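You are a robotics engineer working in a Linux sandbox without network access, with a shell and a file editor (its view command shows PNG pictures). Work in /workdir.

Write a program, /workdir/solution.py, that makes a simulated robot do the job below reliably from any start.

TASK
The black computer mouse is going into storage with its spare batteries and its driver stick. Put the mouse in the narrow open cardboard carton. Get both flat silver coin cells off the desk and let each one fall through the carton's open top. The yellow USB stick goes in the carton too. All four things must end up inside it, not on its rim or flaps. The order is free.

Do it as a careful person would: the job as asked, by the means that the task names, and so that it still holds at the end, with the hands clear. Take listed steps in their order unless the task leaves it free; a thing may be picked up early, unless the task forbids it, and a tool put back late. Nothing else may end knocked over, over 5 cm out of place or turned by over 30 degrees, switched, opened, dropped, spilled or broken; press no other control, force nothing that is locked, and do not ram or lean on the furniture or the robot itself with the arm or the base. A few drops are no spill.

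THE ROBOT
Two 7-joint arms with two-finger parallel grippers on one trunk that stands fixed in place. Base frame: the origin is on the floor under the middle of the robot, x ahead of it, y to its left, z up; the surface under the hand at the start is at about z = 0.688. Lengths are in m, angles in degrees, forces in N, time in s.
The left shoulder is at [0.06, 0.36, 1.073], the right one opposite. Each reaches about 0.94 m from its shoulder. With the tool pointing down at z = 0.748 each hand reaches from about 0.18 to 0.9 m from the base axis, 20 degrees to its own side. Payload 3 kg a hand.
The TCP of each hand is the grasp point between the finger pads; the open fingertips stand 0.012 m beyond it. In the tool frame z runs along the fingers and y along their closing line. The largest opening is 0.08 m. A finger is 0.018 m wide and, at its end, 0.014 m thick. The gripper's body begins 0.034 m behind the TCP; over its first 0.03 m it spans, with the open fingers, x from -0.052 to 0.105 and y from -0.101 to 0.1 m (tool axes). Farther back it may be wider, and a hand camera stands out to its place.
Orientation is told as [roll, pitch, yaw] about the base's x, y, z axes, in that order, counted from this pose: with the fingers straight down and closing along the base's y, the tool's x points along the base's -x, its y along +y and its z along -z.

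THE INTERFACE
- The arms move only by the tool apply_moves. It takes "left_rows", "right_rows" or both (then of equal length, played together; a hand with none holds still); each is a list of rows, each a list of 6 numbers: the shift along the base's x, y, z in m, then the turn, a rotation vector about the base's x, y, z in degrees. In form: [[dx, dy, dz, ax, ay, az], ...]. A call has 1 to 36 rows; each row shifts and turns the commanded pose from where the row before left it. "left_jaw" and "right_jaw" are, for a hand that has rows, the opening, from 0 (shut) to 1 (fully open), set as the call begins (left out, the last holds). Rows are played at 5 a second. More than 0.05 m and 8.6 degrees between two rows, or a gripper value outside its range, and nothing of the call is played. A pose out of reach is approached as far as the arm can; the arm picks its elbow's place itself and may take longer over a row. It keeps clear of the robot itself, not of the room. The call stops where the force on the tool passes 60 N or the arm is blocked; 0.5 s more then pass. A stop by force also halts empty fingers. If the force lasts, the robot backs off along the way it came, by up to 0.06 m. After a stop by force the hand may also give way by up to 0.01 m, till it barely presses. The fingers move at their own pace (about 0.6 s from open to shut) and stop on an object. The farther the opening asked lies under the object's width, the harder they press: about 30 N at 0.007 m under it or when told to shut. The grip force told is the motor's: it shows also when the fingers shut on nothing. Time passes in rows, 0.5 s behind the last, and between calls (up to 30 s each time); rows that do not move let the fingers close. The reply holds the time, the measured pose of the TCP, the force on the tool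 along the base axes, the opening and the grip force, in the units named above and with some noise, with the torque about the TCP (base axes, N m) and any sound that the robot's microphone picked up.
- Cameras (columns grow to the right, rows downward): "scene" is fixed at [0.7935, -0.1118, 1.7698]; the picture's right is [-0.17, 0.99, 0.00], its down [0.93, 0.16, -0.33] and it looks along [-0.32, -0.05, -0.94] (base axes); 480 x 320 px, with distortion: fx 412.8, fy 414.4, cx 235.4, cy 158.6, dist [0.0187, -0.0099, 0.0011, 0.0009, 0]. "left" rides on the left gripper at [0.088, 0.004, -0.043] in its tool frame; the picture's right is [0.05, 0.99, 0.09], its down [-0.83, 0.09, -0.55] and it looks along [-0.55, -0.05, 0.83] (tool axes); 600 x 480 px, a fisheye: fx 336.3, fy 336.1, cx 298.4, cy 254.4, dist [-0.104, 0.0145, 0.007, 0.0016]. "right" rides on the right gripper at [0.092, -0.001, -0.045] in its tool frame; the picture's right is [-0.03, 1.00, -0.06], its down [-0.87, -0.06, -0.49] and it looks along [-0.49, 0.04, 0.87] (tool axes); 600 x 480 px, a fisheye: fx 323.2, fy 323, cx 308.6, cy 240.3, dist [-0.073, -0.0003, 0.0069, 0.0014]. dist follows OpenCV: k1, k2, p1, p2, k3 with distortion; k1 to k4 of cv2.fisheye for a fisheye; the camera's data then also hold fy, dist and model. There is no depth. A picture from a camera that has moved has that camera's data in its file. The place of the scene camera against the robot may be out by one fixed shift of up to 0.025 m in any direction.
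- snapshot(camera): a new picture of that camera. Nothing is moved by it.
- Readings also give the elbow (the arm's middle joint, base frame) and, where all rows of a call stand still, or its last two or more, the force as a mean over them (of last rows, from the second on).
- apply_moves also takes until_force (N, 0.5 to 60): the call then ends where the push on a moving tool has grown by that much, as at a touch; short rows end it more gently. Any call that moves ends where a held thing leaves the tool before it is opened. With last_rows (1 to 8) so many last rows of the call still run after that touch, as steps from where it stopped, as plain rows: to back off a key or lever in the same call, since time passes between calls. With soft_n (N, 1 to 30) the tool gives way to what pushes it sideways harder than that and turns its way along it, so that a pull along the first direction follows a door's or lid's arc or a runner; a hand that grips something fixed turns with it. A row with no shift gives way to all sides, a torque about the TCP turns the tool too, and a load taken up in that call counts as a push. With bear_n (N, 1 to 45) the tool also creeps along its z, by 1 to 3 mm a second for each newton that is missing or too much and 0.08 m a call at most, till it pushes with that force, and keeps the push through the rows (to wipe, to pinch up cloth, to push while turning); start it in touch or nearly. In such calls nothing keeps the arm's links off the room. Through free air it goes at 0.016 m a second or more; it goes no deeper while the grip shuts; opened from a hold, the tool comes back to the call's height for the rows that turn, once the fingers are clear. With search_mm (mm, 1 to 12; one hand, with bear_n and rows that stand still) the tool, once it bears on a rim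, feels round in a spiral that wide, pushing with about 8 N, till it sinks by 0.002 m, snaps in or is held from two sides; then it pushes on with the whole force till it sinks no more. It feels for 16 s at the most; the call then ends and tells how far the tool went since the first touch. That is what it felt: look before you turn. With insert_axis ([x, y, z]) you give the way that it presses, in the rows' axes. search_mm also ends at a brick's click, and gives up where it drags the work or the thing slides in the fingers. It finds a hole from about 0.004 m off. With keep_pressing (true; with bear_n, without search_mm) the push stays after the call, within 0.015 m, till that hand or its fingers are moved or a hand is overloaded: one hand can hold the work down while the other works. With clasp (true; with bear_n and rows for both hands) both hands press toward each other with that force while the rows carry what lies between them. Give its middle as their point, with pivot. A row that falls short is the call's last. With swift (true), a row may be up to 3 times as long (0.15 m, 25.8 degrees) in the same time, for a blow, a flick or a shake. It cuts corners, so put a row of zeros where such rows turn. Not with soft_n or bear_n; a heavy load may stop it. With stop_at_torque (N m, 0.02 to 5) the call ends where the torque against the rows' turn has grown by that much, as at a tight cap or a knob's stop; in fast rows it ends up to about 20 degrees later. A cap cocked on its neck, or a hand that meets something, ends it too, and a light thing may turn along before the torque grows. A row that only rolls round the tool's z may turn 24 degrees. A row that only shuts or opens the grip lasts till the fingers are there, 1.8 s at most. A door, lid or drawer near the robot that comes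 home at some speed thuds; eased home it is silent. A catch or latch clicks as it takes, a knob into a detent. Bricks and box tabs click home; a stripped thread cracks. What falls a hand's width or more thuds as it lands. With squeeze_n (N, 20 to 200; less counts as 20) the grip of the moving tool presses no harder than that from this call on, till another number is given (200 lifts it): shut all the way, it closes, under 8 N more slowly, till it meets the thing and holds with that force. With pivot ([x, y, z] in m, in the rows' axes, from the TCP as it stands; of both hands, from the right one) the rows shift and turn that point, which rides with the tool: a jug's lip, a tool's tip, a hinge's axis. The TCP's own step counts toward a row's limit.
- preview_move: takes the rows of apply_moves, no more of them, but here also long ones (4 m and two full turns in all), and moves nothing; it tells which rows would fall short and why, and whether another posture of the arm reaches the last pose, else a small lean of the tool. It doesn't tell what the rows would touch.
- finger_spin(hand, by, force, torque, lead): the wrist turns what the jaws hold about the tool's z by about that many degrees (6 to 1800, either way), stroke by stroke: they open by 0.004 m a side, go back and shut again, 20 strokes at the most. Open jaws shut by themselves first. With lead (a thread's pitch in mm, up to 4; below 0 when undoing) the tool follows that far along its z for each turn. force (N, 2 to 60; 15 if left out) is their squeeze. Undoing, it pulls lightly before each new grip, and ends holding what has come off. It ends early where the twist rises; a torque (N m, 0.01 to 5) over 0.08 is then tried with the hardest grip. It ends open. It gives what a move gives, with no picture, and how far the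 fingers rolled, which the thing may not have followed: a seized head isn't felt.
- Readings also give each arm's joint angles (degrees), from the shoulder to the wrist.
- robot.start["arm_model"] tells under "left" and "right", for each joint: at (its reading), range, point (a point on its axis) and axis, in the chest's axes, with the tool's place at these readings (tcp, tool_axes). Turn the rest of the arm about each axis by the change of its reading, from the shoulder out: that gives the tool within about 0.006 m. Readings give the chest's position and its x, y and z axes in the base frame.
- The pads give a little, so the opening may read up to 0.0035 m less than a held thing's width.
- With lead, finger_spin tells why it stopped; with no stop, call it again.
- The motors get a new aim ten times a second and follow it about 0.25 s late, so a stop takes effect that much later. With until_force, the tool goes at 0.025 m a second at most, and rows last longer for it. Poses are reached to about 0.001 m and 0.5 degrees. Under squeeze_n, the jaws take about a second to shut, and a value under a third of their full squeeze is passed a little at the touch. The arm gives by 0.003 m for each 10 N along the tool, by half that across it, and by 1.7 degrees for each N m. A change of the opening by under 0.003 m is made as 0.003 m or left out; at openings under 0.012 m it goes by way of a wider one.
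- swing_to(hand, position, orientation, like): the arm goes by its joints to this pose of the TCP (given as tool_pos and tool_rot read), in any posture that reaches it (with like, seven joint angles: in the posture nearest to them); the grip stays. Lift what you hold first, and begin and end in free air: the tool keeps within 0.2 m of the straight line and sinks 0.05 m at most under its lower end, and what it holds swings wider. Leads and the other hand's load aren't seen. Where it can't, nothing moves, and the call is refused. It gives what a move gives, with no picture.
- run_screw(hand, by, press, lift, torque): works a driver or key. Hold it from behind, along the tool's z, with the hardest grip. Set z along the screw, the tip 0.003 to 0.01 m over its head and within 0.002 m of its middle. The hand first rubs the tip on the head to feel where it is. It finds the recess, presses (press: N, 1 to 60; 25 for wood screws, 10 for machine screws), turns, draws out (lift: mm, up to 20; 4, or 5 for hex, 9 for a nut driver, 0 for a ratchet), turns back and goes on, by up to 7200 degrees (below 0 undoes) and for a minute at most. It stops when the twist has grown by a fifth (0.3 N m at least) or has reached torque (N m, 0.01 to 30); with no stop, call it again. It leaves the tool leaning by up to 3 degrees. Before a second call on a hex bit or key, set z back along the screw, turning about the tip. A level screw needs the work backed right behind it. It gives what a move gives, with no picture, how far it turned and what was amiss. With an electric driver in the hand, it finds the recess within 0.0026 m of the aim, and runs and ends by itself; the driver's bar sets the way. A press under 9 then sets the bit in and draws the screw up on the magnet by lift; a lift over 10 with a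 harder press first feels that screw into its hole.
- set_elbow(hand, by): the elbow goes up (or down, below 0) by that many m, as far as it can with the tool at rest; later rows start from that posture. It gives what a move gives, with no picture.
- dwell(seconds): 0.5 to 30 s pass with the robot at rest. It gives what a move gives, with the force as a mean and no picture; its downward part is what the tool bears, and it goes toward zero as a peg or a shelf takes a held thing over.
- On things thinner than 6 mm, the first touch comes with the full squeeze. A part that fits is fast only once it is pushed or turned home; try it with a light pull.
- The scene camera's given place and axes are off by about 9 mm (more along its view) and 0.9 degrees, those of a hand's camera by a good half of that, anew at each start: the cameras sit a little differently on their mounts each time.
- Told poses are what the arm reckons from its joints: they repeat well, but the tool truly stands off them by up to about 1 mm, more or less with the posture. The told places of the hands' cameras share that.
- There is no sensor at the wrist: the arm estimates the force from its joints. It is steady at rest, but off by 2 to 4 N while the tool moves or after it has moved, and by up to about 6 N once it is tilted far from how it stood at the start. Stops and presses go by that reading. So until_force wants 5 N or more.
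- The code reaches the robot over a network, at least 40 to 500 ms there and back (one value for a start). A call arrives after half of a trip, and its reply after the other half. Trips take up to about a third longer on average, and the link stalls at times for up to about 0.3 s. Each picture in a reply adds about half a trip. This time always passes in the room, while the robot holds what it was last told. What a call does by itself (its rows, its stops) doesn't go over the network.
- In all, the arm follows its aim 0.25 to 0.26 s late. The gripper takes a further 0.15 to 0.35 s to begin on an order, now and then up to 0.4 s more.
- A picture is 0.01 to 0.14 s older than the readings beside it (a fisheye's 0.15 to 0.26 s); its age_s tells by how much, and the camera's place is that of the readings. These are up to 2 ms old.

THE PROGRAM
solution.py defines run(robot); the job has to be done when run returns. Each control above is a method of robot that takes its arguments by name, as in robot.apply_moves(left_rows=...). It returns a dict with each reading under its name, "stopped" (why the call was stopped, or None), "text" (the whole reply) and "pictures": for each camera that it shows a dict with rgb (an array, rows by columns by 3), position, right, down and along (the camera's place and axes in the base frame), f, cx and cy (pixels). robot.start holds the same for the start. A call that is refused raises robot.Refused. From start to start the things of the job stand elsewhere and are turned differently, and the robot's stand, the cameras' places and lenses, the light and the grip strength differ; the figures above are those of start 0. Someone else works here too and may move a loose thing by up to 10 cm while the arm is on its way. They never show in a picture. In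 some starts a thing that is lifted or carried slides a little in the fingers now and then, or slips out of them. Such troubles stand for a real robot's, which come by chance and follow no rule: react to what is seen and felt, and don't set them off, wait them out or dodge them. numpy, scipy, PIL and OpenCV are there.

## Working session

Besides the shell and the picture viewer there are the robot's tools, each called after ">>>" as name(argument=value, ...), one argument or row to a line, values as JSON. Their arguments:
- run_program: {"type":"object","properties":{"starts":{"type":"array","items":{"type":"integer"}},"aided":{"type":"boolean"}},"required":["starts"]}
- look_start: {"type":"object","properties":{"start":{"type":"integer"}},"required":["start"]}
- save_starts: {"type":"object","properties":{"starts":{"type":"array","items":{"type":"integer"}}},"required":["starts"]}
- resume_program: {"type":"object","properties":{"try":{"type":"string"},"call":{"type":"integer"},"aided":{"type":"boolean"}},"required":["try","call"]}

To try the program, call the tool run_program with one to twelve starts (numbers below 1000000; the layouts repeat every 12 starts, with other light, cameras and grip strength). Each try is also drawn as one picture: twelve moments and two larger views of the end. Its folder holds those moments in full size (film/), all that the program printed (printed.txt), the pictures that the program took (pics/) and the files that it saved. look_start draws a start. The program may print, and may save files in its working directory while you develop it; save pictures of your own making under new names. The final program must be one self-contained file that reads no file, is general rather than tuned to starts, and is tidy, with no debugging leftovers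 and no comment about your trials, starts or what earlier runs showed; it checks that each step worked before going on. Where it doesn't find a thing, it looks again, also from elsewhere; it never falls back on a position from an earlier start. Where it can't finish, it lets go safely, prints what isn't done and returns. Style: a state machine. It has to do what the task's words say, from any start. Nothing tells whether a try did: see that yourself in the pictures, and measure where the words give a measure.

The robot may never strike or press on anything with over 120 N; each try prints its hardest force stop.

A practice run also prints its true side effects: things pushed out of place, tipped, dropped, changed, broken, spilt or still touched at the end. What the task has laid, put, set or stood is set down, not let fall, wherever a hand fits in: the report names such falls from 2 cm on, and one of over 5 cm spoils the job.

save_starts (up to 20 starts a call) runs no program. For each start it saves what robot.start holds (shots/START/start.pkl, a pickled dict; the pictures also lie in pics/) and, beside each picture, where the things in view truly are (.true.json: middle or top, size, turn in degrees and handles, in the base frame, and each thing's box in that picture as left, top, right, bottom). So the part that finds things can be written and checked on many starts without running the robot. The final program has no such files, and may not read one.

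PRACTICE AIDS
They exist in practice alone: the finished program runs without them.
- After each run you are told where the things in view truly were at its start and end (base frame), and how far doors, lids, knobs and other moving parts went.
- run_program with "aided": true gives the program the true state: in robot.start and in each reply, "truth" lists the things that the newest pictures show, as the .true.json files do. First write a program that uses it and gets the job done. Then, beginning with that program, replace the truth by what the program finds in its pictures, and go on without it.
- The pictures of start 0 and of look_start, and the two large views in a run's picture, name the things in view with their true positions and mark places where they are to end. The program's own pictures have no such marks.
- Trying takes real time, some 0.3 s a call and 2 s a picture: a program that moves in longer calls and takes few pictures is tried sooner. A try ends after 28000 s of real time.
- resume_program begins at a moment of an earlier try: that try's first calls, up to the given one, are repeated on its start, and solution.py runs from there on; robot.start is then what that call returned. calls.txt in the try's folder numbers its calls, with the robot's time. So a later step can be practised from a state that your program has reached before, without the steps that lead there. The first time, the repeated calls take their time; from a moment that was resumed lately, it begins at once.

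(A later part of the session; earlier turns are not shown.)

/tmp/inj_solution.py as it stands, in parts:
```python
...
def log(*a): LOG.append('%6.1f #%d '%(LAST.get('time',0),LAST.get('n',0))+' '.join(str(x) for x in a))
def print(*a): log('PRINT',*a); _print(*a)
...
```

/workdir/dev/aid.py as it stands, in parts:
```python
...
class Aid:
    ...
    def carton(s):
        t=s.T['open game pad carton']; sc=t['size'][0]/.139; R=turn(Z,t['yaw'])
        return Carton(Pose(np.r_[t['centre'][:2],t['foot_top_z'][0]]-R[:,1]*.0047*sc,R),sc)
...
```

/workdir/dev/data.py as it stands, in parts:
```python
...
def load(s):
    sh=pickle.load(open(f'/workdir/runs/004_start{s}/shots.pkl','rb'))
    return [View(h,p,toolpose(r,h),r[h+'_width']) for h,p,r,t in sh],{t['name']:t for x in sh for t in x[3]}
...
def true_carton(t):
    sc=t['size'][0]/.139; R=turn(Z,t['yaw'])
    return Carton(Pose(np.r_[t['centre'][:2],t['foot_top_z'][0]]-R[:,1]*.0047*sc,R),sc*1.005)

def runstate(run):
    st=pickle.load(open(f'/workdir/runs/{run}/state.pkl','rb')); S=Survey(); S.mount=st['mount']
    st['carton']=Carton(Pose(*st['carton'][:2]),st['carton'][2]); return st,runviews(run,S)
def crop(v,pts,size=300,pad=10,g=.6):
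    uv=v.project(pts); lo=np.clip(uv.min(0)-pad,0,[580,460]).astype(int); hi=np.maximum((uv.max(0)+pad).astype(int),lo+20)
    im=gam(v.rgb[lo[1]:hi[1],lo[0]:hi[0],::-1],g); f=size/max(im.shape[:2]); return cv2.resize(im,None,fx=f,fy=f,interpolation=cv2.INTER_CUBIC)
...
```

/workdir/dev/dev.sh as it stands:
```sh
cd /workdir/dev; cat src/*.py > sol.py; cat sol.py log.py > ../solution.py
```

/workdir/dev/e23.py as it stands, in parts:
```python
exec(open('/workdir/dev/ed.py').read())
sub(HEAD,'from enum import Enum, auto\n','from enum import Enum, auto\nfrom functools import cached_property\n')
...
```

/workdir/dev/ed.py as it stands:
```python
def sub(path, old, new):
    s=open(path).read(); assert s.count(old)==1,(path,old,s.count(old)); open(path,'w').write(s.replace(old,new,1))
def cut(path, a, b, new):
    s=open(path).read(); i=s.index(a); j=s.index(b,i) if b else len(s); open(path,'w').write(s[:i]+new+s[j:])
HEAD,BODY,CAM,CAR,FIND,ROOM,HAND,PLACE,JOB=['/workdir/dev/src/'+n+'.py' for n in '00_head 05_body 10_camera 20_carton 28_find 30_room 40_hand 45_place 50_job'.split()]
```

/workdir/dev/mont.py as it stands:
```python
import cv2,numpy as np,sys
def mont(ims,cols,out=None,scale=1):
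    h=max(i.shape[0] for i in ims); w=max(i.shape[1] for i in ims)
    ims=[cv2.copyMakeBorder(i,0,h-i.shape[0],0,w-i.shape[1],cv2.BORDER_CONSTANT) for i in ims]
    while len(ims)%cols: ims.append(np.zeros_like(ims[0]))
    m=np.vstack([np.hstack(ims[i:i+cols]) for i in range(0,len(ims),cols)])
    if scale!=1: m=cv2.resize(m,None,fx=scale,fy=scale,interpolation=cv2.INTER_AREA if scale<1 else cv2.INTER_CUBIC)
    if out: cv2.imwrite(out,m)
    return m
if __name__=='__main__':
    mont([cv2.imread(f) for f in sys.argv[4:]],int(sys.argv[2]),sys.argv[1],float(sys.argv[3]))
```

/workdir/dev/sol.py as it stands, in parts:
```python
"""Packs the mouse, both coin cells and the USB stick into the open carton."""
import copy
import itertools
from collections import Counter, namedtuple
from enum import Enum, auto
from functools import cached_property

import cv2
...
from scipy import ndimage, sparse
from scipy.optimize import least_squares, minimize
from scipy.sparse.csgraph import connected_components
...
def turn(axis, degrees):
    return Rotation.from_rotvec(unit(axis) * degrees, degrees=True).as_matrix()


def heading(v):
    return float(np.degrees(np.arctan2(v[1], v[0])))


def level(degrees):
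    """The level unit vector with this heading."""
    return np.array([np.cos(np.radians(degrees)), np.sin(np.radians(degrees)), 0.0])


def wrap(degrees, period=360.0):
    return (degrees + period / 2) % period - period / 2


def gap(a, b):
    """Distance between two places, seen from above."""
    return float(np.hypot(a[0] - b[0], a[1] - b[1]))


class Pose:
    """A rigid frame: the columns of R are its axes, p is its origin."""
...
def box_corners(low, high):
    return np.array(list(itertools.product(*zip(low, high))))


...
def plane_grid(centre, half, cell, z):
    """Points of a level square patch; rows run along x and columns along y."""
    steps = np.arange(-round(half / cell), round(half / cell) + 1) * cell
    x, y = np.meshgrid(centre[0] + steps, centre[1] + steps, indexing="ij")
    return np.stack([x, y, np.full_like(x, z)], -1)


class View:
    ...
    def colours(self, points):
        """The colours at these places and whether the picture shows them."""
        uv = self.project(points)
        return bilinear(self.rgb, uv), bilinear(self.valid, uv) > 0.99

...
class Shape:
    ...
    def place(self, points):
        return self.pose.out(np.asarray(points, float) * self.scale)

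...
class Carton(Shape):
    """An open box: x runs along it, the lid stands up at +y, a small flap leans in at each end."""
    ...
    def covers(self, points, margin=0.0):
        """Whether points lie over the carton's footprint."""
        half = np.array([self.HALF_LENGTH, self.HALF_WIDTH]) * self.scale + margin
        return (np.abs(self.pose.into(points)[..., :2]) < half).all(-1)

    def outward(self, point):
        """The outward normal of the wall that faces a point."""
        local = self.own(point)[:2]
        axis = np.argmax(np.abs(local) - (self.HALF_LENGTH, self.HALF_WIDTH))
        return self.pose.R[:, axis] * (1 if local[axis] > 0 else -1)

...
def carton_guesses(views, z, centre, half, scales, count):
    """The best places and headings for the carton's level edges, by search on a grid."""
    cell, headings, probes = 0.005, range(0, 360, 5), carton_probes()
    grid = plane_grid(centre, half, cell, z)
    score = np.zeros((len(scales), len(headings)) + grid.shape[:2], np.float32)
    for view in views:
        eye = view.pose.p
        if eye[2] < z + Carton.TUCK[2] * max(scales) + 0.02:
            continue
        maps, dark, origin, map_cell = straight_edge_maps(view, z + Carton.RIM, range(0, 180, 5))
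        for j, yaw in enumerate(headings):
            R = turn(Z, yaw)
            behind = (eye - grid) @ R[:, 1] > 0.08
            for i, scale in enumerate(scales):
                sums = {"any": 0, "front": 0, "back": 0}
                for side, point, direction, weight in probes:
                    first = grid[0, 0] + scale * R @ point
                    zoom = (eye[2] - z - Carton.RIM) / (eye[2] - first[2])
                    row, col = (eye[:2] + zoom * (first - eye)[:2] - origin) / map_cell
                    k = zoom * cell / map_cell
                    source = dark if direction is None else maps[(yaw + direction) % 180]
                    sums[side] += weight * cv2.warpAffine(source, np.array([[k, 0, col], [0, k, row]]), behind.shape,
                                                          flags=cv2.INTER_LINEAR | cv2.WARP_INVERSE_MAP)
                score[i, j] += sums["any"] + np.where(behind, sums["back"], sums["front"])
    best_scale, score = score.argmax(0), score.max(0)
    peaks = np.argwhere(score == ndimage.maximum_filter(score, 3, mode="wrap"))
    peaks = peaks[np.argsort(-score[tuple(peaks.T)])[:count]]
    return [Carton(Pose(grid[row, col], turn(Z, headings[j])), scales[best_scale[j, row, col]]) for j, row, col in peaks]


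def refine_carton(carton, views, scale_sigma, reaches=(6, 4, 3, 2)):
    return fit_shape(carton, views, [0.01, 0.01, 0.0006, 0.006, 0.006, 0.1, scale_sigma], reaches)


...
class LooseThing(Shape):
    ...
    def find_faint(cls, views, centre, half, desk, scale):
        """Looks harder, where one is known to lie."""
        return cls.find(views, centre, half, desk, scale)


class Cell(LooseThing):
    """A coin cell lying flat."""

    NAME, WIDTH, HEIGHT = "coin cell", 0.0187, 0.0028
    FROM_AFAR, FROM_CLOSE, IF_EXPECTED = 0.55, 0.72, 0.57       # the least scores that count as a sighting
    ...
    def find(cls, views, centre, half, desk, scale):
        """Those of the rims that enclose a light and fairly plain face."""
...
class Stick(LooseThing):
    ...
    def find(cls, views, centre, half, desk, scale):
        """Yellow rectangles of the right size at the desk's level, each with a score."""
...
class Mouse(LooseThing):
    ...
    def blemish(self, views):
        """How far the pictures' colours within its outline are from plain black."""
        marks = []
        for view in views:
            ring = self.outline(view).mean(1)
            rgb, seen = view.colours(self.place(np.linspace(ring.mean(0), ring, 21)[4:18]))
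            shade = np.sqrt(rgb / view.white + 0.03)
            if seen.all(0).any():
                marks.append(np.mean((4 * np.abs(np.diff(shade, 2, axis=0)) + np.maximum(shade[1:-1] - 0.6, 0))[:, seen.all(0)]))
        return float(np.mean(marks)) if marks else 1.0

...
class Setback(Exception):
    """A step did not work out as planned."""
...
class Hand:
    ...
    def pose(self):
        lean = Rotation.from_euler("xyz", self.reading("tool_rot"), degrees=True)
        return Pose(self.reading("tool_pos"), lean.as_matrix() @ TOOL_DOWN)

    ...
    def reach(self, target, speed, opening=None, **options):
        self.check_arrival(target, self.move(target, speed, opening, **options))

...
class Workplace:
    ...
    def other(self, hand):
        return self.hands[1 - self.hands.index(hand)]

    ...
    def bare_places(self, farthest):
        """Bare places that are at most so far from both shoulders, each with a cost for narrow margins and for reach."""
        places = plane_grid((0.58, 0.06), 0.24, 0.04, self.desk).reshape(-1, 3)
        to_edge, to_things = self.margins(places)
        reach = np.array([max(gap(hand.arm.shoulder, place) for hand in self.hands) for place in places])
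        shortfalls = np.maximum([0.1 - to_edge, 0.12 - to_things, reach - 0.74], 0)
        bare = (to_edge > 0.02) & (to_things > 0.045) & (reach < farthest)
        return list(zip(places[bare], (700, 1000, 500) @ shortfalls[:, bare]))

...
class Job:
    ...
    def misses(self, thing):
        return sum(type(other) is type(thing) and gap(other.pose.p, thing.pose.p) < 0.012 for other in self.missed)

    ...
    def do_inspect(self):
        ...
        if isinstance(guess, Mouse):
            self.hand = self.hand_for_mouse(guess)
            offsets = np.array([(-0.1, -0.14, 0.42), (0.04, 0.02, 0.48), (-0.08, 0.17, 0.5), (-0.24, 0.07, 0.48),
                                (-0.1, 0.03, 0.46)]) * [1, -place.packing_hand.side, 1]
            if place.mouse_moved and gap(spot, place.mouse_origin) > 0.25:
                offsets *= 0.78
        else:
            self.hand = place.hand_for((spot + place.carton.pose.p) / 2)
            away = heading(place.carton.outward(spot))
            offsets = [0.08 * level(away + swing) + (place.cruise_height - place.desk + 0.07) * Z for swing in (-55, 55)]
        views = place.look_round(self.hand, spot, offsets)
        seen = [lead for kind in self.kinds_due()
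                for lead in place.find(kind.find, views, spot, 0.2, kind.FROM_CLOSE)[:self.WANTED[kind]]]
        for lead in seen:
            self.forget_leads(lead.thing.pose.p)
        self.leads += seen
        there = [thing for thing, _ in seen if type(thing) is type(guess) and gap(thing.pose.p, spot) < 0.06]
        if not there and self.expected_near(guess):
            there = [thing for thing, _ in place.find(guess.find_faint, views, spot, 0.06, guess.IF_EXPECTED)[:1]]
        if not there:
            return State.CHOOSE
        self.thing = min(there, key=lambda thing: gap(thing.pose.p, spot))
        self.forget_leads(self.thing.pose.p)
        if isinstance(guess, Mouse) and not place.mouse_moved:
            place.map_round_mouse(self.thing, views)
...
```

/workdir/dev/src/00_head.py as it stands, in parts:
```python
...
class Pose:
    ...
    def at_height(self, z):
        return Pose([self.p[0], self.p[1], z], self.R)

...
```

```bash
cd /workdir/dev && cat > t32.py <<'EOF'
from data import *
import re
ims=[]
for run in ('027_start52','027_start55','027_start51'):
    st,V=runstate(run); last=None
    for l in open(f'/workdir/runs/{run}/log.txt'):
        m=re.search(r'snap (\d+)',l)
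        if m: last=int(m[1])
        if '  inside ' in l:
            v=V[last]; c=st['carton']
            im=crop(v,c.place(box_corners((-.069,-.034,0),(.069,.034,0))),280,12,.55)
            t=np.zeros((280,280,3),np.uint8); t[:im.shape[0],:im.shape[1]]=im[:280,:280]; ims.append(t)
    while len(ims)%5: ims.append(np.zeros((280,280,3),np.uint8))
cv2.imwrite('/tmp/a.png',np.vstack([np.hstack(ims[i:i+5]) for i in range(0,len(ims),5)]))
EOF
python3 t32.py
```

```text
(no output)
```

View /tmp/a.png

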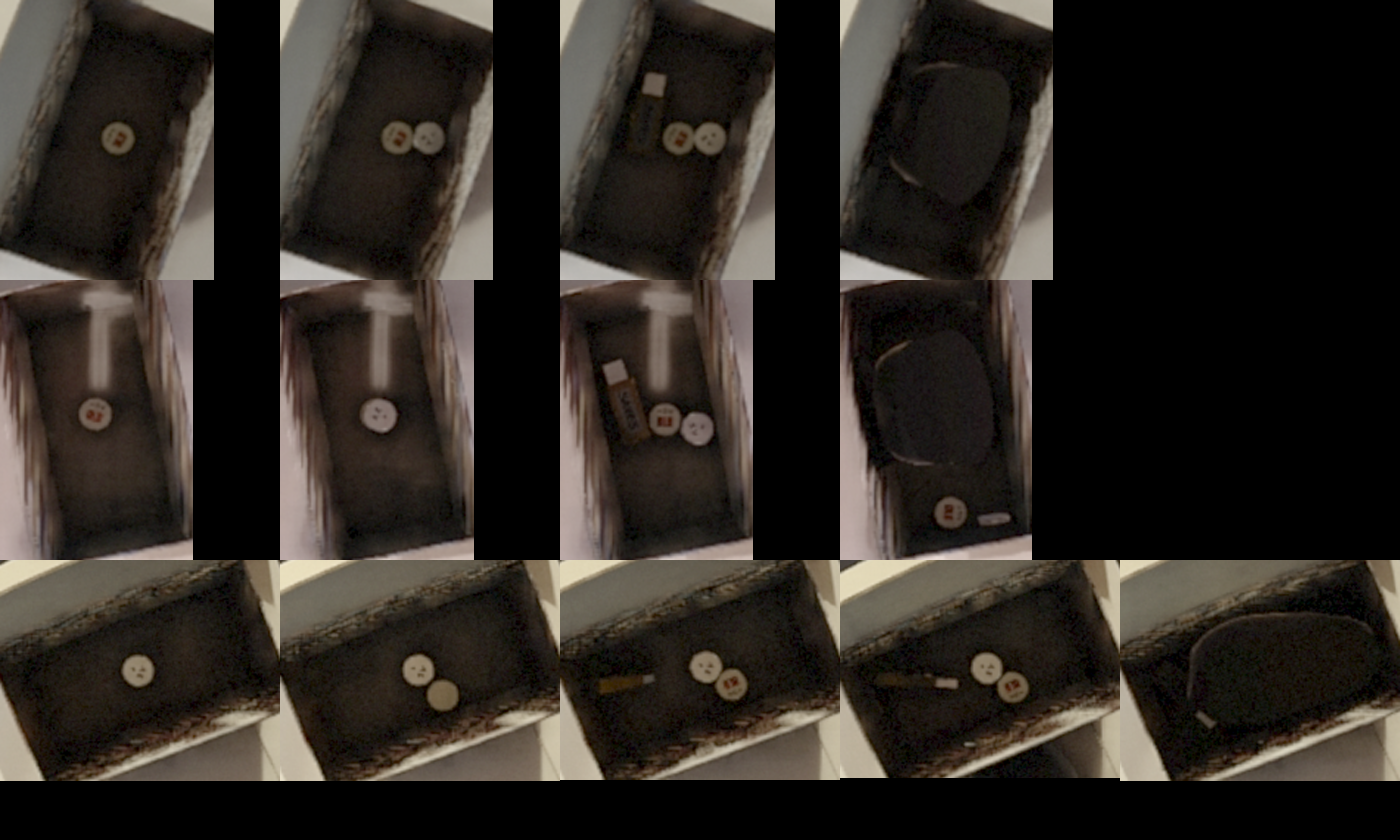

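```bash
cd /workdir/dev && cat > t33.py <<'EOF'
from data import *
import re
R=[]
for d in sorted(glob.glob('/workdir/runs/0[12]*_start*')):
    run=os.path.basename(d)
    if run<'018' or not os.path.exists(d+'/shots.pkl') or not os.path.exists(d+'/state.pkl'): continue
    V=None
    for l in open(d+'/log.txt'):
        m=re.search(r'snap (\d+)',l)
        if m: last=int(m[1])
        if '  inside ' in l:
            if V is None: st,V=runstate(run)
            v=V[last]; c=true_carton(v.T['open game pad carton']); c=Carton(c.pose.at_height(st['desk']),st['carton'].scale)
            ins=lambda n: n in v.T and c.covers(np.array(v.T[n]['centre']))
            if ins('mouse'): continue
            c=refine_carton(c,[v],.001,(20,12,6,4,3,2))
            floor=c.place(plane_grid((0,0),1,.05,.003)*[.062,.028,1])
            R.append((run,ins('usb stick'),v.colours(floor)[0]/v.white))
pickle.dump(R,open('cache/t33.pkl','wb'))
EOF
python3 t33.py; cat > t34.py <<'EOF'
from data import *
R=pickle.load(open('cache/t33.pkl','rb')); lab=np.array([r[1] for r in R]); print(lab.sum(),(~lab).sum())
for eps in (.004,.002):
  for k in ((5,3),(7,5)):
    for mg in (.2,.3,.4,.5):
        f=[]
        for r in R:
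            c=cv2.blur(r[2],k)+eps; w=np.log(c[...,0]/c[...,2]); f.append(np.mean(w>np.median(w)+mg))
        f=np.array(f); print(eps,k,mg,'in',np.sort(f[lab])[:5].round(3),'out',np.sort(f[~lab])[-3:].round(3))
EOF
python3 t34.py
```

```text
53 70
0.004 (5, 3) 0.2 in [0.046 0.09  0.092 0.095 0.098] out [0.165 0.165 0.212]
0.004 (5, 3) 0.3 in [0.043 0.046 0.047 0.051 0.063] out [0.092 0.094 0.096]
0.004 (5, 3) 0.4 in [0.012 0.016 0.026 0.037 0.039] out [0.037 0.04  0.052]
0.004 (5, 3) 0.5 in [0.006 0.006 0.014 0.014 0.019] out [0.007 0.007 0.023]
0.004 (7, 5) 0.2 in [0.051 0.063 0.071 0.08  0.083] out [0.123 0.161 0.203]
0.004 (7, 5) 0.3 in [0.005 0.02  0.039 0.041 0.042] out [0.071 0.075 0.079]
0.004 (7, 5) 0.4 in [0.001 0.004 0.012 0.014 0.019] out [0.035 0.037 0.04 ]
0.004 (7, 5) 0.5 in [0. 0. 0. 0. 0.] out [0.003 0.003 0.017]
0.002 (5, 3) 0.2 in [0.046 0.092 0.093 0.099 0.102] out [0.183 0.185 0.228]
0.002 (5, 3) 0.3 in [0.043 0.054 0.063 0.07  0.071] out [0.107 0.112 0.115]
0.002 (5, 3) 0.4 in [0.024 0.029 0.035 0.041 0.042] out [0.048 0.049 0.058]
0.002 (5, 3) 0.5 in [0.01  0.01  0.017 0.022 0.026] out [0.011 0.012 0.026]
0.002 (7, 5) 0.2 in [0.051 0.071 0.08  0.089 0.093] out [0.14  0.169 0.226]
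0.002 (7, 5) 0.3 in [0.017 0.026 0.043 0.045 0.046] out [0.077 0.078 0.092]
0.002 (7, 5) 0.4 in [0.001 0.006 0.015 0.018 0.021] out [0.035 0.038 0.04 ]
0.002 (7, 5) 0.5 in [0.    0.    0.    0.001 0.002] out [0.002 0.004 0.019]
```

```bash
cd /workdir/dev && cat > t34.py <<'EOF'
from data import *
R=pickle.load(open('cache/t33.pkl','rb')); lab=np.array([r[1] for r in R])
for mg in (.2,.3,.4):
    for b in (.9,.75,.6):
        f=[]
        for r in R:
            c=cv2.blur(r[2],(5,3))+.004; w=np.log(c[...,0]/c[...,2]); f.append(np.mean((w>np.median(w)+mg)&(c[...,2]<b*np.median(c[...,2]))))
        f=np.array(f); print(mg,b,'in',np.sort(f[lab])[:6].round(3),'out',np.sort(f[~lab])[-4:].round(3))
EOF
python3 t34.py
```

```text
0.2 0.9 in [0.046 0.049 0.049 0.05  0.056 0.057] out [0.092 0.098 0.132 0.139]
0.2 0.75 in [0.027 0.027 0.03  0.032 0.035 0.037] out [0.061 0.091 0.132 0.139]
0.2 0.6 in [0.008 0.009 0.01  0.011 0.013 0.015] out [0.037 0.078 0.128 0.136]
0.3 0.9 in [0.024 0.026 0.027 0.032 0.033 0.034] out [0.039 0.039 0.064 0.068]
0.3 0.75 in [0.01  0.013 0.017 0.018 0.018 0.02 ] out [0.024 0.028 0.064 0.068]
0.3 0.6 in [0.002 0.003 0.006 0.008 0.008 0.008] out [0.015 0.022 0.064 0.068]
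0.4 0.9 in [0.009 0.012 0.014 0.014 0.015 0.016] out [0.014 0.015 0.021 0.025]
0.4 0.75 in [0.005 0.008 0.008 0.008 0.01  0.01 ] out [0.011 0.014 0.021 0.025]
0.4 0.6 in [0.    0.001 0.003 0.004 0.004 0.004] out [0.01  0.01  0.021 0.025]
```

```bash
cd /workdir && cat dev/build.sh; sed -n 30,200p dev/src/00_head.py; cat dev/src/05_body.py dev/src/10_camera.py
```

```text
cd /workdir/dev; cat src/*.py > sol.py
    return Rotation.from_rotvec(unit(axis) * degrees, degrees=True).as_matrix()


def heading(v):
    return float(np.degrees(np.arctan2(v[1], v[0])))


def level(degrees):
    """The level unit vector with this heading."""
    return np.array([np.cos(np.radians(degrees)), np.sin(np.radians(degrees)), 0.0])


def wrap(degrees, period=360.0):
    return (degrees + period / 2) % period - period / 2


def gap(a, b):
    """Distance between two places, seen from above."""
    return float(np.hypot(a[0] - b[0], a[1] - b[1]))


class Pose:
    """A rigid frame: the columns of R are its axes, p is its origin."""

    def __init__(self, p=(0, 0, 0), R=None):
        self.p = np.array(p, float)
        self.R = np.eye(3) if R is None else np.array(R, float)

    def __matmul__(self, other):
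        return Pose(self.p + self.R @ other.p, self.R @ other.R)

    def inverse(self):
        return Pose(-self.p @ self.R, self.R.T)

    def out(self, points):
        return np.asarray(points, float) @ self.R.T + self.p

    def into(self, points):
        return (np.asarray(points, float) - self.p) @ self.R

    def shifted(self, d):
        return Pose(self.p + d, self.R)

    def at_height(self, z):
        return Pose([self.p[0], self.p[1], z], self.R)

    def nudged(self, step):
        """Moved by a shift and a rotation vector (radians), both in its own axes."""
        return self @ Pose(step[:3], Rotation.from_rotvec(step[3:6]).as_matrix())

    def step_to(self, other):
        """Shift and rotation vector (degrees) in base axes that lead to the other pose."""
        return np.r_[other.p - self.p, Rotation.from_matrix(other.R @ self.R.T).as_rotvec(degrees=True)]

    def stepped(self, step):
        return Pose(self.p + step[:3], Rotation.from_rotvec(step[3:], degrees=True).as_matrix() @ self.R)


# ---------------------------------------------------------------- the robot's shape

MAX_OPENING = 0.08
TIP = 0.0124            # fingertips beyond the TCP
PAD_HALF = 0.009        # half the width of a finger
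FINGER_BOXES = 6
VISIBLE_BOXES = 7       # fingers and palm: the boxes that the hand's own camera can see


def hand_boxes(opening, lens):
    """The hand as boxes (low corner, high corner) in the tool frame, with its camera's lens at that place."""
    inner = opening / 2
    boxes = []
    for half_x, y0, y1, z0, z1 in ((PAD_HALF, 0.0, 0.015, -0.007, TIP), (0.0105, 0.002, 0.021, -0.016, -0.007),
                                   (0.0105, 0.006, 0.0265, -0.036, -0.016)):
        boxes.append(([-half_x, inner + y0, z0], [half_x, inner + y1, z1]))
        boxes.append(([-half_x, -inner - y1, z0], [half_x, -inner - y0, z1]))
    boxes += [([-0.022, -0.102, -0.09], [0.022, 0.102, -0.034]),       # palm
              ([-0.034, -0.104, -0.145], [0.034, 0.104, -0.09]),       # back of the hand
              ([-0.053, -0.019, -0.087], [-0.022, 0.019, -0.043]),     # block opposite the camera
              ([0.022, -0.014, -0.1], [0.062, 0.014, -0.074]),         # the camera's bracket and its housing
              ([0.062, -0.014, -0.09], [0.09, 0.014, -0.06]),
              (lens + [-0.016, -0.02, -0.035], lens + [0.003, 0.02, 0.0]),
              (lens + [0.003, -0.02, -0.035], lens + [0.025, 0.02, -0.013])]
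    return np.array(boxes)


def box_corners(low, high):
    return np.array(list(itertools.product(*zip(low, high))))


def lattice(low, high, spacing):
    """Points all through a box."""
    axes = [np.linspace(a, b, 2 + int((b - a) / spacing)) for a, b in zip(low, high)]
    return np.array(list(itertools.product(*axes)))


def box_edges(low, high):
    """Points along the four edges of a box that run in x."""
    corners = box_corners(low, high)
    return np.linspace(corners[:4], corners[4:], 9).reshape(-1, 3)


def box_faces(low, high):
    """The outlines of a box's six faces, finely enough divided for a fisheye."""
    corners = box_corners(low, high)
    t = np.linspace(0, 1, 12, endpoint=False)[None, :, None]
    for face in ((0, 1, 3, 2), (4, 5, 7, 6), (0, 1, 5, 4), (2, 3, 7, 6), (0, 2, 6, 4), (1, 3, 7, 5)):
        a = corners[list(face)]
        yield (a[:, None] * (1 - t) + np.roll(a, -1, 0)[:, None] * t).reshape(-1, 3)


class Kinematics:
    """The model of one arm. Postures are rows of seven joint angles in degrees."""

    SEED = np.array([0.0, 25.0, 0.0, 100.0, 0.0, 60.0, 0.0])

    def __init__(self, model, chest):
        self.at, self.range = np.array(model["at"], float), np.array(model["range"], float)
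        self.points, self.axes = chest.out(model["point"]), unit(model["axis"]) @ chest.R.T
        self.tool = chest @ Pose(model["tcp"], Rotation.from_matrix(np.transpose(model["tool_axes"])).as_matrix())
        self.shoulder = self.points[0]

    def chain(self, postures):
        """For each posture: the joints' places and axes, and the tool's place and axes."""
        R, shift = np.tile(np.eye(3), (len(postures), 1, 1)), np.zeros((len(postures), 3))
        points, axes = [], []
        for point, axis, change in zip(self.points, self.axes, (postures - self.at).T):
            points.append(R @ point + shift)
            axes.append(R @ axis)
            R = R @ Rotation.from_rotvec(np.outer(change, axis), degrees=True).as_matrix()
            shift = points[-1] - R @ point
        return np.stack(points, 1), np.stack(axes, 1), R @ self.tool.p + shift, R @ self.tool.R

    def poses(self, postures):
        return [Pose(p, R) for p, R in zip(*self.chain(postures)[2:])]

    def solve(self, poses, swivels):
        """Postures that reach the poses with the elbow's axis tilted by the swivels (degrees).

        Also gives by how many degrees each keeps off the joint limits; below zero it fails."""
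        p, R = np.array([pose.p for pose in poses]), np.array([pose.R for pose in poses])
        q = np.tile(self.SEED, (len(p), 1))
        q[:, 0] = np.degrees(np.arctan2(*(p - self.shoulder).T[1::-1])) * np.sign(self.axes[0, 2])
        _, axes, _, now = self.chain(q)
        q[:, 6] = (Rotation.from_matrix(R @ now.transpose(0, 2, 1)).as_rotvec(degrees=True) * axes[:, 6]).sum(1)
        for _ in range(22):
            points, axes, tcp, now = self.chain(q)
            error = np.c_[3 * (p - tcp), Rotation.from_matrix(R @ now.transpose(0, 2, 1)).as_rotvec(),
                          np.sin(np.radians(swivels)) - axes[:, 3, 2]]
            tilt = np.cross(axes, axes[:, 3:4])[..., 2:] * (np.arange(7) < 3)[:, None]
            J = np.concatenate([3 * np.cross(axes, tcp[:, None] - points), axes, tilt], 2)
            step = np.linalg.solve(J @ J.transpose(0, 2, 1) + 1e-3 * np.eye(7), J @ error[..., None])[..., 0]
            q += np.degrees(step) / np.maximum(1, np.abs(step).max(1, keepdims=True) / 0.4)
            q[:, :6] = np.clip(q[:, :6], *self.range[:6].T)
        middle = self.range[6].mean()
        q[:, 6] = middle + wrap(q[:, 6] - middle)
        room = np.minimum(q - self.range[:, 0], self.range[:, 1] - q).min(1)
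        return q, np.where(np.abs(error[:, :6]).max(1) < 0.002, room, -1.0)

    def ways(self, start, end):
        """Chains of postures from one to another: with the tool on a line, twisting either way, and by joints."""
        _, axes, p, R = self.chain(np.array([start, end]))
        swivels = np.degrees(np.arcsin(axes[:, 3, 2]))
        hinge = np.cross(*R[:, :, 2])
        tilt = np.degrees(np.arctan2(np.linalg.norm(hinge), np.dot(*R[:, :, 2])))
        least = heading(R[1, :, 0] @ turn(hinge, tilt) @ R[0])
        for twist in (least, least - np.copysign(360, least)):
            count = 2 + int(max(np.linalg.norm(p[1] - p[0]) / 0.3, tilt / 45, abs(twist) / 60, np.ptp(swivels) / 30))
            poses = [Pose(p[0] + share * (p[1] - p[0]), turn(hinge, share * tilt) @ R[0] @ turn(Z, share * twist))
                     for share in np.linspace(0, 1, count)]
            postures, spare = self.solve(poses, np.linspace(*swivels, count))
            postures[[0, -1]] = start, end
            if spare[1:-1].min(initial=1) > 0 and np.abs(np.diff(postures[:, 3:], axis=0)).max() < 100:
                yield postures
        yield np.linspace(start, end, 2 + int(np.abs(end - start).max() / 60))

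    def links(self, postures):
        """The arm from the elbow to the flange as balls: their centres for each posture, and their radii."""
        points, axes, tcp, R = self.chain(postures)
        elbow, wrist, back = points[:, 3], points[:, 4], -R[:, :, 2]
        forearm = axes[:, 4] * np.sign(self.axes[4] @ (self.points[4] - self.points[3]))
        side = -axes[:, 5]
        centres, radii = [], []
        for a, b, radius, count in ((tcp + 0.14 * back, tcp + 0.235 * back, 0.048, 4),
                                    (wrist, wrist + 0.085 * side, 0.052, 3),
                                    (wrist + 0.1 * side, wrist - 0.17 * forearm + 0.075 * side, 0.037, 6),
                                    (wrist - 0.2 * forearm, wrist - 0.33 * forearm, 0.066, 4),
                                    (elbow - 0.05 * axes[:, 3], elbow + 0.05 * axes[:, 3], 0.07, 2)):
            centres += list(np.linspace(a, b, count))
            radii += [radius] * count
        return np.stack(centres, 1), np.array(radii)


# ---------------------------------------------------------------- cameras

def bilinear(image, uv):
    """Values of an image at pixel places of any shape (..., 2); zero outside."""
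    flat = np.asarray(uv, np.float32).reshape(-1, 2)
    rows = max(1, -(-len(flat) // 1024))
    grid = np.zeros((rows * 1024, 2), np.float32)
    grid[:len(flat)] = flat
    values = cv2.remap(image, grid.reshape(rows, 1024, 2), None, cv2.INTER_LINEAR)
    return values.reshape((-1,) + image.shape[2:])[:len(flat)].reshape(np.shape(uv)[:-1] + image.shape[2:])


def plane_grid(centre, half, cell, z):
    """Points of a level square patch; rows run along x and columns along y."""
    steps = np.arange(-round(half / cell), round(half / cell) + 1) * cell
    x, y = np.meshgrid(centre[0] + steps, centre[1] + steps, indexing="ij")
    return np.stack([x, y, np.full_like(x, z)], -1)


class View:
    """One fisheye picture from a hand camera, with its told and its corrected pose."""

    def __init__(self, hand, picture, tool, opening):
        self.hand, self.tool, self.opening = hand, tool, opening
        self.rgb = np.ascontiguousarray(picture["rgb"], np.uint8)
        u, _, vt = np.linalg.svd(np.array([picture["right"], picture["down"], picture["along"]], float).T)
        self.told = self.pose = Pose(picture["position"], u @ vt)
        self.focal = np.array([picture["f"], picture.get("fy", picture["f"])], float)
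        self.centre = np.array([picture["cx"], picture["cy"]], float)
        self.dist = np.r_[np.array(picture.get("dist", []), float), np.zeros(5)]
        self.fisheye = picture.get("model") == "fisheye"
        self.lit = self._image_circle()
        self.features = None
        self.set_pose(self.told)
        self.white = self._white()

    def _white(self):
        """The colour of the light, plain surfaces in the picture."""
        pixels = self.rgb[::4, ::4][self.lit[::4, ::4]].astype(np.float32)
        palest = np.argsort(pixels.min(1))
        return np.median(pixels[palest[int(0.8 * len(pixels)):int(0.95 * len(pixels))]], 0) + 1

    @cached_property
    def lifted(self):
        """The picture with its darkest parts smoothed and spread, so that black shows against nearly black."""
        grey = cv2.GaussianBlur(self.rgb.mean(2, dtype=np.float32), (0, 0), 1.2)[..., None]
        return grey + np.clip((grey - 8) / 24, 0, 1) * (self.rgb - grey) + 25 * (1 - np.exp(-grey / 8))

    def _image_circle(self):
        rows, cols = np.indices(self.rgb.shape[:2])
        radius = np.hypot(cols - self.centre[0], rows - self.centre[1]).astype(int)
        bright = cv2.blur(self.rgb, (3, 3)).max(axis=2) > 25
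        share = np.bincount(radius.ravel(), bright.ravel()) / np.maximum(np.bincount(radius.ravel()), 1)
        return radius < np.max(np.flatnonzero(share > 0.05), initial=250) - 5

    def set_pose(self, pose):
        """Takes a corrected pose and masks out the camera's own hand."""
        self.pose = pose
        own = np.zeros(self.rgb.shape[:2], np.uint8)
        for low, high in hand_boxes(self.opening, self.tool.into(pose.p))[:VISIBLE_BOXES]:
            for face in box_faces(low - 0.002, high + 0.002):
                cv2.fillPoly(own, [np.round(self.project(self.tool.out(face))).astype(np.int32)], 1)
        self.valid = (self.lit & (own == 0)).astype(np.float32)
        self.valid[[0, 1, -2, -1], :] = self.valid[:, [0, 1, -2, -1]] = 0

    def without(self, points):
        """A copy that is blind where the hull of these points stands in the way."""
        masked = copy.copy(self)
        hull = cv2.convexHull(np.round(self.project(points)).astype(np.int32))
        masked.valid = cv2.polylines(cv2.fillConvexPoly(self.valid.copy(), hull, 0), [hull], True, 0, 2)
        return masked

    def _radius(self, angle):
        if self.fisheye:
            return angle * np.polyval(np.r_[self.dist[3::-1], 1], np.minimum(angle, 1.35) ** 2)
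        tangent = np.tan(np.minimum(angle, 1.4))
        return tangent * np.polyval(np.r_[self.dist[[4, 1, 0]], 1], np.minimum(tangent, 1.3) ** 2)

    def project(self, points):
        q = self.pose.into(points)
        off_axis = np.hypot(q[..., 0], q[..., 1]) + 1e-12
        scale = self._radius(np.arctan2(off_axis, q[..., 2])) / off_axis
        return q[..., :2] * scale[..., None] * self.focal + self.centre

    def sees(self, points):
        return bilinear(self.valid, self.project(points)) > 0.99

    def colours(self, points):
        """The colours at these places and whether the picture shows them."""
        uv = self.project(points)
        return bilinear(self.rgb, uv), bilinear(self.valid, uv) > 0.99

    def find_features(self, z):
        """Upright SIFT features of the picture as it would look from straight above."""
        drop = self.pose.p[2] - z
        cell = drop / 330
        grid = plane_grid(self.pose.p + 0.6 * drop * self.pose.R[:, 2], 1.2 * drop, cell, z)
        rgb, seen = self.colours(grid)
        grey = (255 * (cv2.cvtColor(rgb, cv2.COLOR_RGB2GRAY) / 255) ** 0.7).astype(np.uint8)
        sift = cv2.SIFT_create(2000, contrastThreshold=0.015)
        found = sift.detect(grey, cv2.erode(seen.astype(np.uint8), np.ones((15, 15), np.uint8)))
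        upright = [cv2.KeyPoint(x, y, size, 0, 0, octave) for (x, y), size, octave
                   in sorted({(k.pt, k.size, k.octave) for k in found if k.size < 14})]
        if len(upright) < 10:
            return
        upright, descriptors = sift.compute(grey, upright)
        places = grid[0, 0] + cell * np.array([[k.pt[1] - 0.25, k.pt[0] - 0.25, 0] for k in upright])
        self.features = (unit(self.pose.into(places)), descriptors)


class Survey:
    """Matches features between views to find the cameras' mounting errors and a point cloud."""

    MOUNT_SIGMA = np.array([0.005] * 3 + [0.009] * 3)
    VIEW_SIGMA = np.array([0.0003] * 3 + [0.0005] * 3)

    def __init__(self):
        self.views, self.matches = [], []
        self.mount = {hand: np.zeros(6) for hand in HANDS}
        self.cloud = np.zeros((0, 3))

    def correct(self, view):
        view.set_pose(view.told.nudged(self.mount[view.hand]))
        return view

    def add(self, view, z):
        view.find_features(z)
        if view.features is None:
            return
        for i, other in enumerate(self.views):
            pairs = self._match(other, view)
            if len(pairs) >= 8:
                self.matches.append((i, len(self.views), pairs))
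        self.views.append(view)

    @staticmethod
    def _match(a, b):
        base = b.pose.p - a.pose.p
        if np.linalg.norm(base) < 0.02:
            return []
        da, db = (np.sqrt(v.features[1] / (v.features[1].sum(1, keepdims=True) + 1)) for v in (a, b))
        distance = np.sqrt(np.maximum(2 - 2 * da @ db.T, 0))
        i, j = np.arange(len(da)), distance.argmin(1)
        good = (distance[i, j] < 0.8 * np.partition(distance, 1, axis=1)[:, 1]) & (distance.argmin(0)[j] == i)
        ray_a, ray_b = a.features[0] @ a.pose.R.T, b.features[0][j] @ b.pose.R.T
        good &= np.abs((unit(np.cross(base, ray_a)) * ray_b).sum(1)) < 0.09
        return np.c_[i, j][good]

    def _tracks(self):
        """For each observation of a matched feature: its track, its view and its ray."""
        first = np.cumsum([0] + [len(v.features[0]) for v in self.views])
        links = np.vstack([pairs + [first[i], first[j]] for i, j, pairs in self.matches])
        graph = sparse.coo_matrix((np.ones(len(links)), links.T), shape=(first[-1],) * 2)
        track = connected_components(graph, directed=False)[1]
        view = np.repeat(np.arange(len(self.views)), np.diff(first))
        size = np.bincount(track)
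        distinct = np.bincount(np.unique(np.c_[track, view], axis=0)[:, 0])
        keep = ((size > 1) & (size == distinct))[track]
        rays = np.vstack([v.features[0] for v in self.views])
        return np.unique(track[keep], return_inverse=True)[1], view[keep], rays[keep]

    def adjust(self):
        """Robust bundle adjustment of both mounts and of a small error for each view."""
        if not self.matches:
            return
        track, view, local = self._tracks()
        count, n = len(self.views), len(track)
        owner = np.eye(2)[[HANDS.index(v.hand) for v in self.views]]
        spread = np.kron(np.c_[owner, np.eye(count)], np.eye(6))
        prior = 1 / np.r_[np.tile(self.MOUNT_SIGMA, 2), np.tile(self.VIEW_SIGMA, count)] ** 2
        state = np.r_[self.mount["left"], self.mount["right"], np.zeros(6 * count)]
        gather = sparse.csr_matrix((np.ones(n), (track, np.arange(n))))
        weight = np.ones(n)
        for tolerance in (12, 8, 5, 3, 2, 1.2, 0.8, 0.8, 0.8):
            poses = [v.told.nudged(e) for v, e in zip(self.views, (spread @ state).reshape(-1, 6))]
            R, p = np.array([q.R for q in poses])[view], np.array([q.p for q in poses])[view]
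            ray = np.einsum("nij,nj->ni", R, local)
            across = np.eye(3) - ray[:, :, None] * ray[:, None, :]
            for _ in range(2):
                block = across * weight[:, None, None]
                inverse = np.linalg.inv((gather @ block.reshape(n, 9)).reshape(-1, 3, 3) + 1e-9 * np.eye(3))
                points = np.einsum("nij,nj->ni", inverse, gather @ np.einsum("nij,nj->ni", block, p))
                depth = ((points[track] - p) * ray).sum(1)
                miss = np.einsum("nij,nj->ni", across, points[track] - p)
                pixels_per_m = 330 / np.clip(depth, 0.08, 3)
                error = np.where((depth > 0.08) & (depth < 3), np.linalg.norm(miss, axis=1) * pixels_per_m, 100)
                used, weight = weight, pixels_per_m ** 2 / (1 + (error / tolerance) ** 2) ** 2
            root = np.sqrt(used)[:, None, None]
            spin = np.cross(ray[:, :, None], R, axis=1) * depth[:, None, None]
            by_view = sparse.bsr_matrix((np.concatenate([-across @ R, spin], 2) * root, view, np.arange(n + 1)),
                                        shape=(3 * n, 6 * count))
            by_point = sparse.bsr_matrix((across * root, track, np.arange(n + 1)))
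            mixed = by_point.T @ by_view
            inverse = sparse.bsr_matrix((inverse, np.arange(len(points)), np.arange(len(points) + 1)))
            reduced = (by_view.T @ by_view).toarray() - (mixed.T @ inverse @ mixed).toarray()
            slope = spread.T @ (by_view.T @ (miss * root[:, 0]).ravel()) + prior * state
            state -= np.linalg.solve(spread.T @ reduced @ spread + np.diag(prior), slope)
        self.mount = {"left": state[:6], "right": state[6:12]}
        for v, e in zip(self.views, (spread @ state).reshape(-1, 6)):
            v.set_pose(v.told.nudged(e))
        seen = gather @ np.ones(n)
        parallax = 1 - np.linalg.norm(gather @ ray, axis=1) / seen
        self.cloud = points[(seen >= 3) & (gather @ (error > 1.0) == 0) & (parallax > 0.004)]
```

```bash
cd /workdir && grep -v '^ *log(' dev/src/*.py | awk -F: '{f=$1; sub(/^[^:]*:/,""); if (length($0)>120) print f": "$0}'; cat > dev/unused.py <<'EOF'
import ast,sys,re,collections
src=open(sys.argv[1]).read(); t=ast.parse(src)
use=collections.Counter()
for n in ast.walk(t):
    if isinstance(n,ast.Name) and isinstance(n.ctx,ast.Load): use[n.id]+=1
    if isinstance(n,ast.Attribute) and isinstance(n.ctx,ast.Load): use[n.attr]+=1
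for n in ast.walk(t):
    names=[]
    if isinstance(n,(ast.FunctionDef,ast.ClassDef)): names=[n.name]
    if isinstance(n,(ast.Import,ast.ImportFrom)): names=[a.asname or a.name for a in n.names]
    if isinstance(n,ast.Name) and isinstance(n.ctx,ast.Store): names=[n.id]
    if isinstance(n,ast.Attribute) and isinstance(n.ctx,ast.Store): names=[n.attr]
    for x in names:
        if not use[x] and not x.startswith(('do_','_')): print('unused',x,n.lineno)
    if isinstance(n,ast.FunctionDef):
        loc={m.id for m in ast.walk(n) if isinstance(m,ast.Name) and isinstance(m.ctx,ast.Load)}
        for a in n.args.args:
            if a.arg not in loc and a.arg not in('self','cls'): print('arg',n.name,a.arg)
        for m in ast.walk(n):
            if isinstance(m,ast.Name) and isinstance(m.ctx,ast.Store) and m.id not in loc and m.id!='_': print('local',n.name,m.id)
EOF
sh dev/build.sh; python3 dev/unused.py dev/sol.py
```

```text
dev/src/20_carton.py:     return [Carton(Pose(grid[row, col], turn(Z, headings[j])), scales[best_scale[j, row, col]]) for j, row, col in peaks]
dev/src/28_find.py:                 marks.append(np.mean((4 * np.abs(np.diff(shade, 2, axis=0)) + np.maximum(shade[1:-1] - 0.6, 0))[:, seen.all(0)]))
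dev/src/30_room.py:     for (yaw, roll, opening), pitch in itertools.product(grips, (0, 8, -8, 15, -15, 22, -21, -25, -28, -31, 30, -34, 38)):
dev/src/30_room.py:     """Routes on which the fingers come down beside the mouse and push it by one of the shifts, which come with costs."""
dev/src/45_place.py:         """Bare places that are at most so far from both shoulders, each with a cost for narrow margins and for reach."""
dev/src/45_place.py:         """Shifts over the desk that lead to no narrower margins than a place has, each with a cost for where it ends."""
dev/src/50_job.py:         return [other for other in self.expected if type(other) is type(thing) and gap(other.pose.p, thing.pose.p) < 0.06]
dev/src/50_job.py:             offsets = [0.08 * level(away + swing) + (place.cruise_height - place.desk + 0.07) * Z for swing in (-55, 55)]
unused minimize 12
```

```bash
cd /workdir && grep -n "wrap(" dev/src/*.py | cut -c1-120; cat > /tmp/e.py <<'EOF'
exec(open('/workdir/dev/ed.py').read())
sub(HEAD,"import least_squares, minimize","import least_squares")
sub(HEAD,'''"""Packs the mouse, both coin cells and the USB stick into the open carton."""
''','''"""Packs the mouse, both coin cells and the USB stick into the open carton.

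The hand cameras survey the desk. Each thing is then looked at closely, picked up, lowered into the carton's mouth
as far as the hand fits, let go and looked for inside. The mouse changes hands on the way, so that it goes in tail
first. The state machine is the class Job at the end of the file.
"""
''')
sub(HEAD,'''def wrap(degrees, period=360.0):
    return (degrees + period / 2) % period - period / 2''','''def wrap(degrees):
    return (degrees + 180) % 360 - 180''')
sub(CAR,'''    peaks = np.argwhere(score == ndimage.maximum_filter(score, 3, mode="wrap"))
    peaks = peaks[np.argsort(-score[tuple(peaks.T)])[:count]]
    return [Carton(Pose(grid[row, col], turn(Z, headings[j])), scales[best_scale[j, row, col]]) for j, row, col in peaks]''','''    tops = np.argwhere(score == ndimage.maximum_filter(score, 3, mode="wrap"))
    tops = tops[np.argsort(-score[tuple(tops.T)])[:count]]
    return [Carton(Pose(grid[row, col], turn(Z, headings[j])), scales[best_scale[j, row, col]]) for j, row, col in tops]''')
sub(FIND,'''            if seen.all(0).any():
                marks.append(np.mean((4 * np.abs(np.diff(shade, 2, axis=0)) + np.maximum(shade[1:-1] - 0.6, 0))[:, seen.all(0)]))''','''            uneven, pale = np.abs(np.diff(shade, 2, axis=0)), np.maximum(shade[1:-1] - 0.6, 0)
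            if seen.all(0).any():
                marks.append(np.mean((4 * uneven + pale)[:, seen.all(0)]))''')
sub(ROOM,'''    for (yaw, roll, opening), pitch in itertools.product(grips, (0, 8, -8, 15, -15, 22, -21, -25, -28, -31, 30, -34, 38)):''','''    pitches = (0, 8, -8, 15, -15, 22, -21, -25, -28, -31, 30, -34, 38)
    for (yaw, roll, opening), pitch in itertools.product(grips, pitches):''')
sub(ROOM,'''"""Routes on which the fingers come down beside the mouse and push it by one of the shifts, which come with costs."""''','''"""Routes on which the fingers come down beside the mouse and push it; each slide is a shift and its cost."""''')
sub(PLACE,'''"""Bare places that are at most so far from both shoulders, each with a cost for narrow margins and for reach."""''','''"""Bare places at most so far from both shoulders, each with a cost for narrow margins and for reach."""''')
sub(PLACE,'''"""Shifts over the desk that lead to no narrower margins than a place has, each with a cost for where it ends."""''','''"""Shifts over the desk that narrow none of a place's margins, each with a cost for where it ends."""''')
sub(PLACE,'''        return list(zip(places[bare], ''','''        if not bare.any():
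            raise Setback("there is no bare place on the desk")
        return list(zip(places[bare], ''')
sub(JOB,'''        return [other for other in self.expected if type(other) is type(thing) and gap(other.pose.p, thing.pose.p) < 0.06]''','''        return [other for other in self.expected if other.may_be(thing, 0.06)]''')
sub(JOB,'''        return sum(type(other) is type(thing) and gap(other.pose.p, thing.pose.p) < 0.012 for other in self.missed)''','''        return sum(other.may_be(thing, 0.012) for other in self.missed)''')
sub(JOB,'''if type(thing) is type(guess) and gap(thing.pose.p, spot) < 0.06]''','''if thing.may_be(guess, 0.06)]''')
sub(FIND,'''        return cls.find(views, centre, half, desk, scale)

''','''        return cls.find(views, centre, half, desk, scale)

    def may_be(self, other, tolerance):
        """Whether it is of the same kind as the other and lies in about the same place."""
        return type(self) is type(other) and gap(self.pose.p, other.pose.p) < tolerance

''')
sub(JOB,'''            away = heading(place.carton.outward(spot))
            offsets = [0.08 * level(away + swing) + (place.cruise_height - place.desk + 0.07) * Z for swing in (-55, 55)]''','''            away, height = heading(place.carton.outward(spot)), place.cruise_height + 0.07 - place.desk
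            offsets = [0.08 * level(away + swing) + height * Z for swing in (-55, 55)]''')
EOF
python3 /tmp/e.py; cat > dev/final.sh <<'EOF'
cd /workdir; sh dev/build.sh
python3 - <<'PY'
import re
s=open('/workdir/dev/sol.py').read()
s=re.sub(r'(?m)^ *log\(.*\n','',s)
s=re.sub(r'\n+(# -{20})',r'\n\n\n\1',s)
open('/workdir/solution.py','w').write(s.rstrip()+'\n')
PY
EOF
sh dev/final.sh; python3 dev/unused.py solution.py; awk 'length>120' solution.py; grep -n "log(" solution.py; wc solution.py; python3 -c "import solution"; sh dev/dev.sh; cat dev/brief.py
```

```text
dev/src/00_head.py:42:def wrap(degrees, period=360.0):
dev/src/05_body.py:97:        q[:, 6] = middle + wrap(q[:, 6] - middle)
dev/src/30_room.py:207:        cost = abs(pitch) + 4 * abs(roll) + 0.03 * abs(wrap(yaw)) + 1000 * (opening - narrow)
776:        now, then = (np.log(cv2.GaussianBlur(rgb.mean(2), (0, 0), 1.2) + 0.006)
1754:            warmth, shade = np.log(colours[..., 0] / colours[..., 2]), colours.mean(2)
  2143  12899 109705 solution.py
# brief.py RUN... : one short block per run
import sys,re,numpy as np
for run in sys.argv[1:]:
    L=open(f'/workdir/runs/{run}/log.txt').read().split('\n')
    num=lambda s:[float(x) for x in re.findall(r'-?\d+\.?\d*',s)]
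    sup=[(np.mean(num(l.split('support')[1]) or [9]),l.split()[1]) for l in L if 'carton support' in l]
    F=sorted([(round(np.linalg.norm(num(l.split(' F ')[1].split(']')[0]))),l.split()[1],l.split()[2]) for l in L if ' F [' in l and 'stopped in row' not in l],reverse=True)[:2]
    print(*[str(x).replace("np.float64","").replace(" ","").replace("\x27","") for x in (run,'sup',[(round(a,2),b) for a,b in sorted(sup)[:2]],'F',F,'plans',[int(num(l.split('plan')[1])[0]) for l in L if '> plan' in l],'in',[num(l.split('inside')[1])[:3] for l in L if ' inside ' in l],'refit',[l.split()[-2] for l in L if 'refit' in l],'search',sum('do_search' in l for l in L),'ref',sum('REFUSED' in l for l in L))])
```

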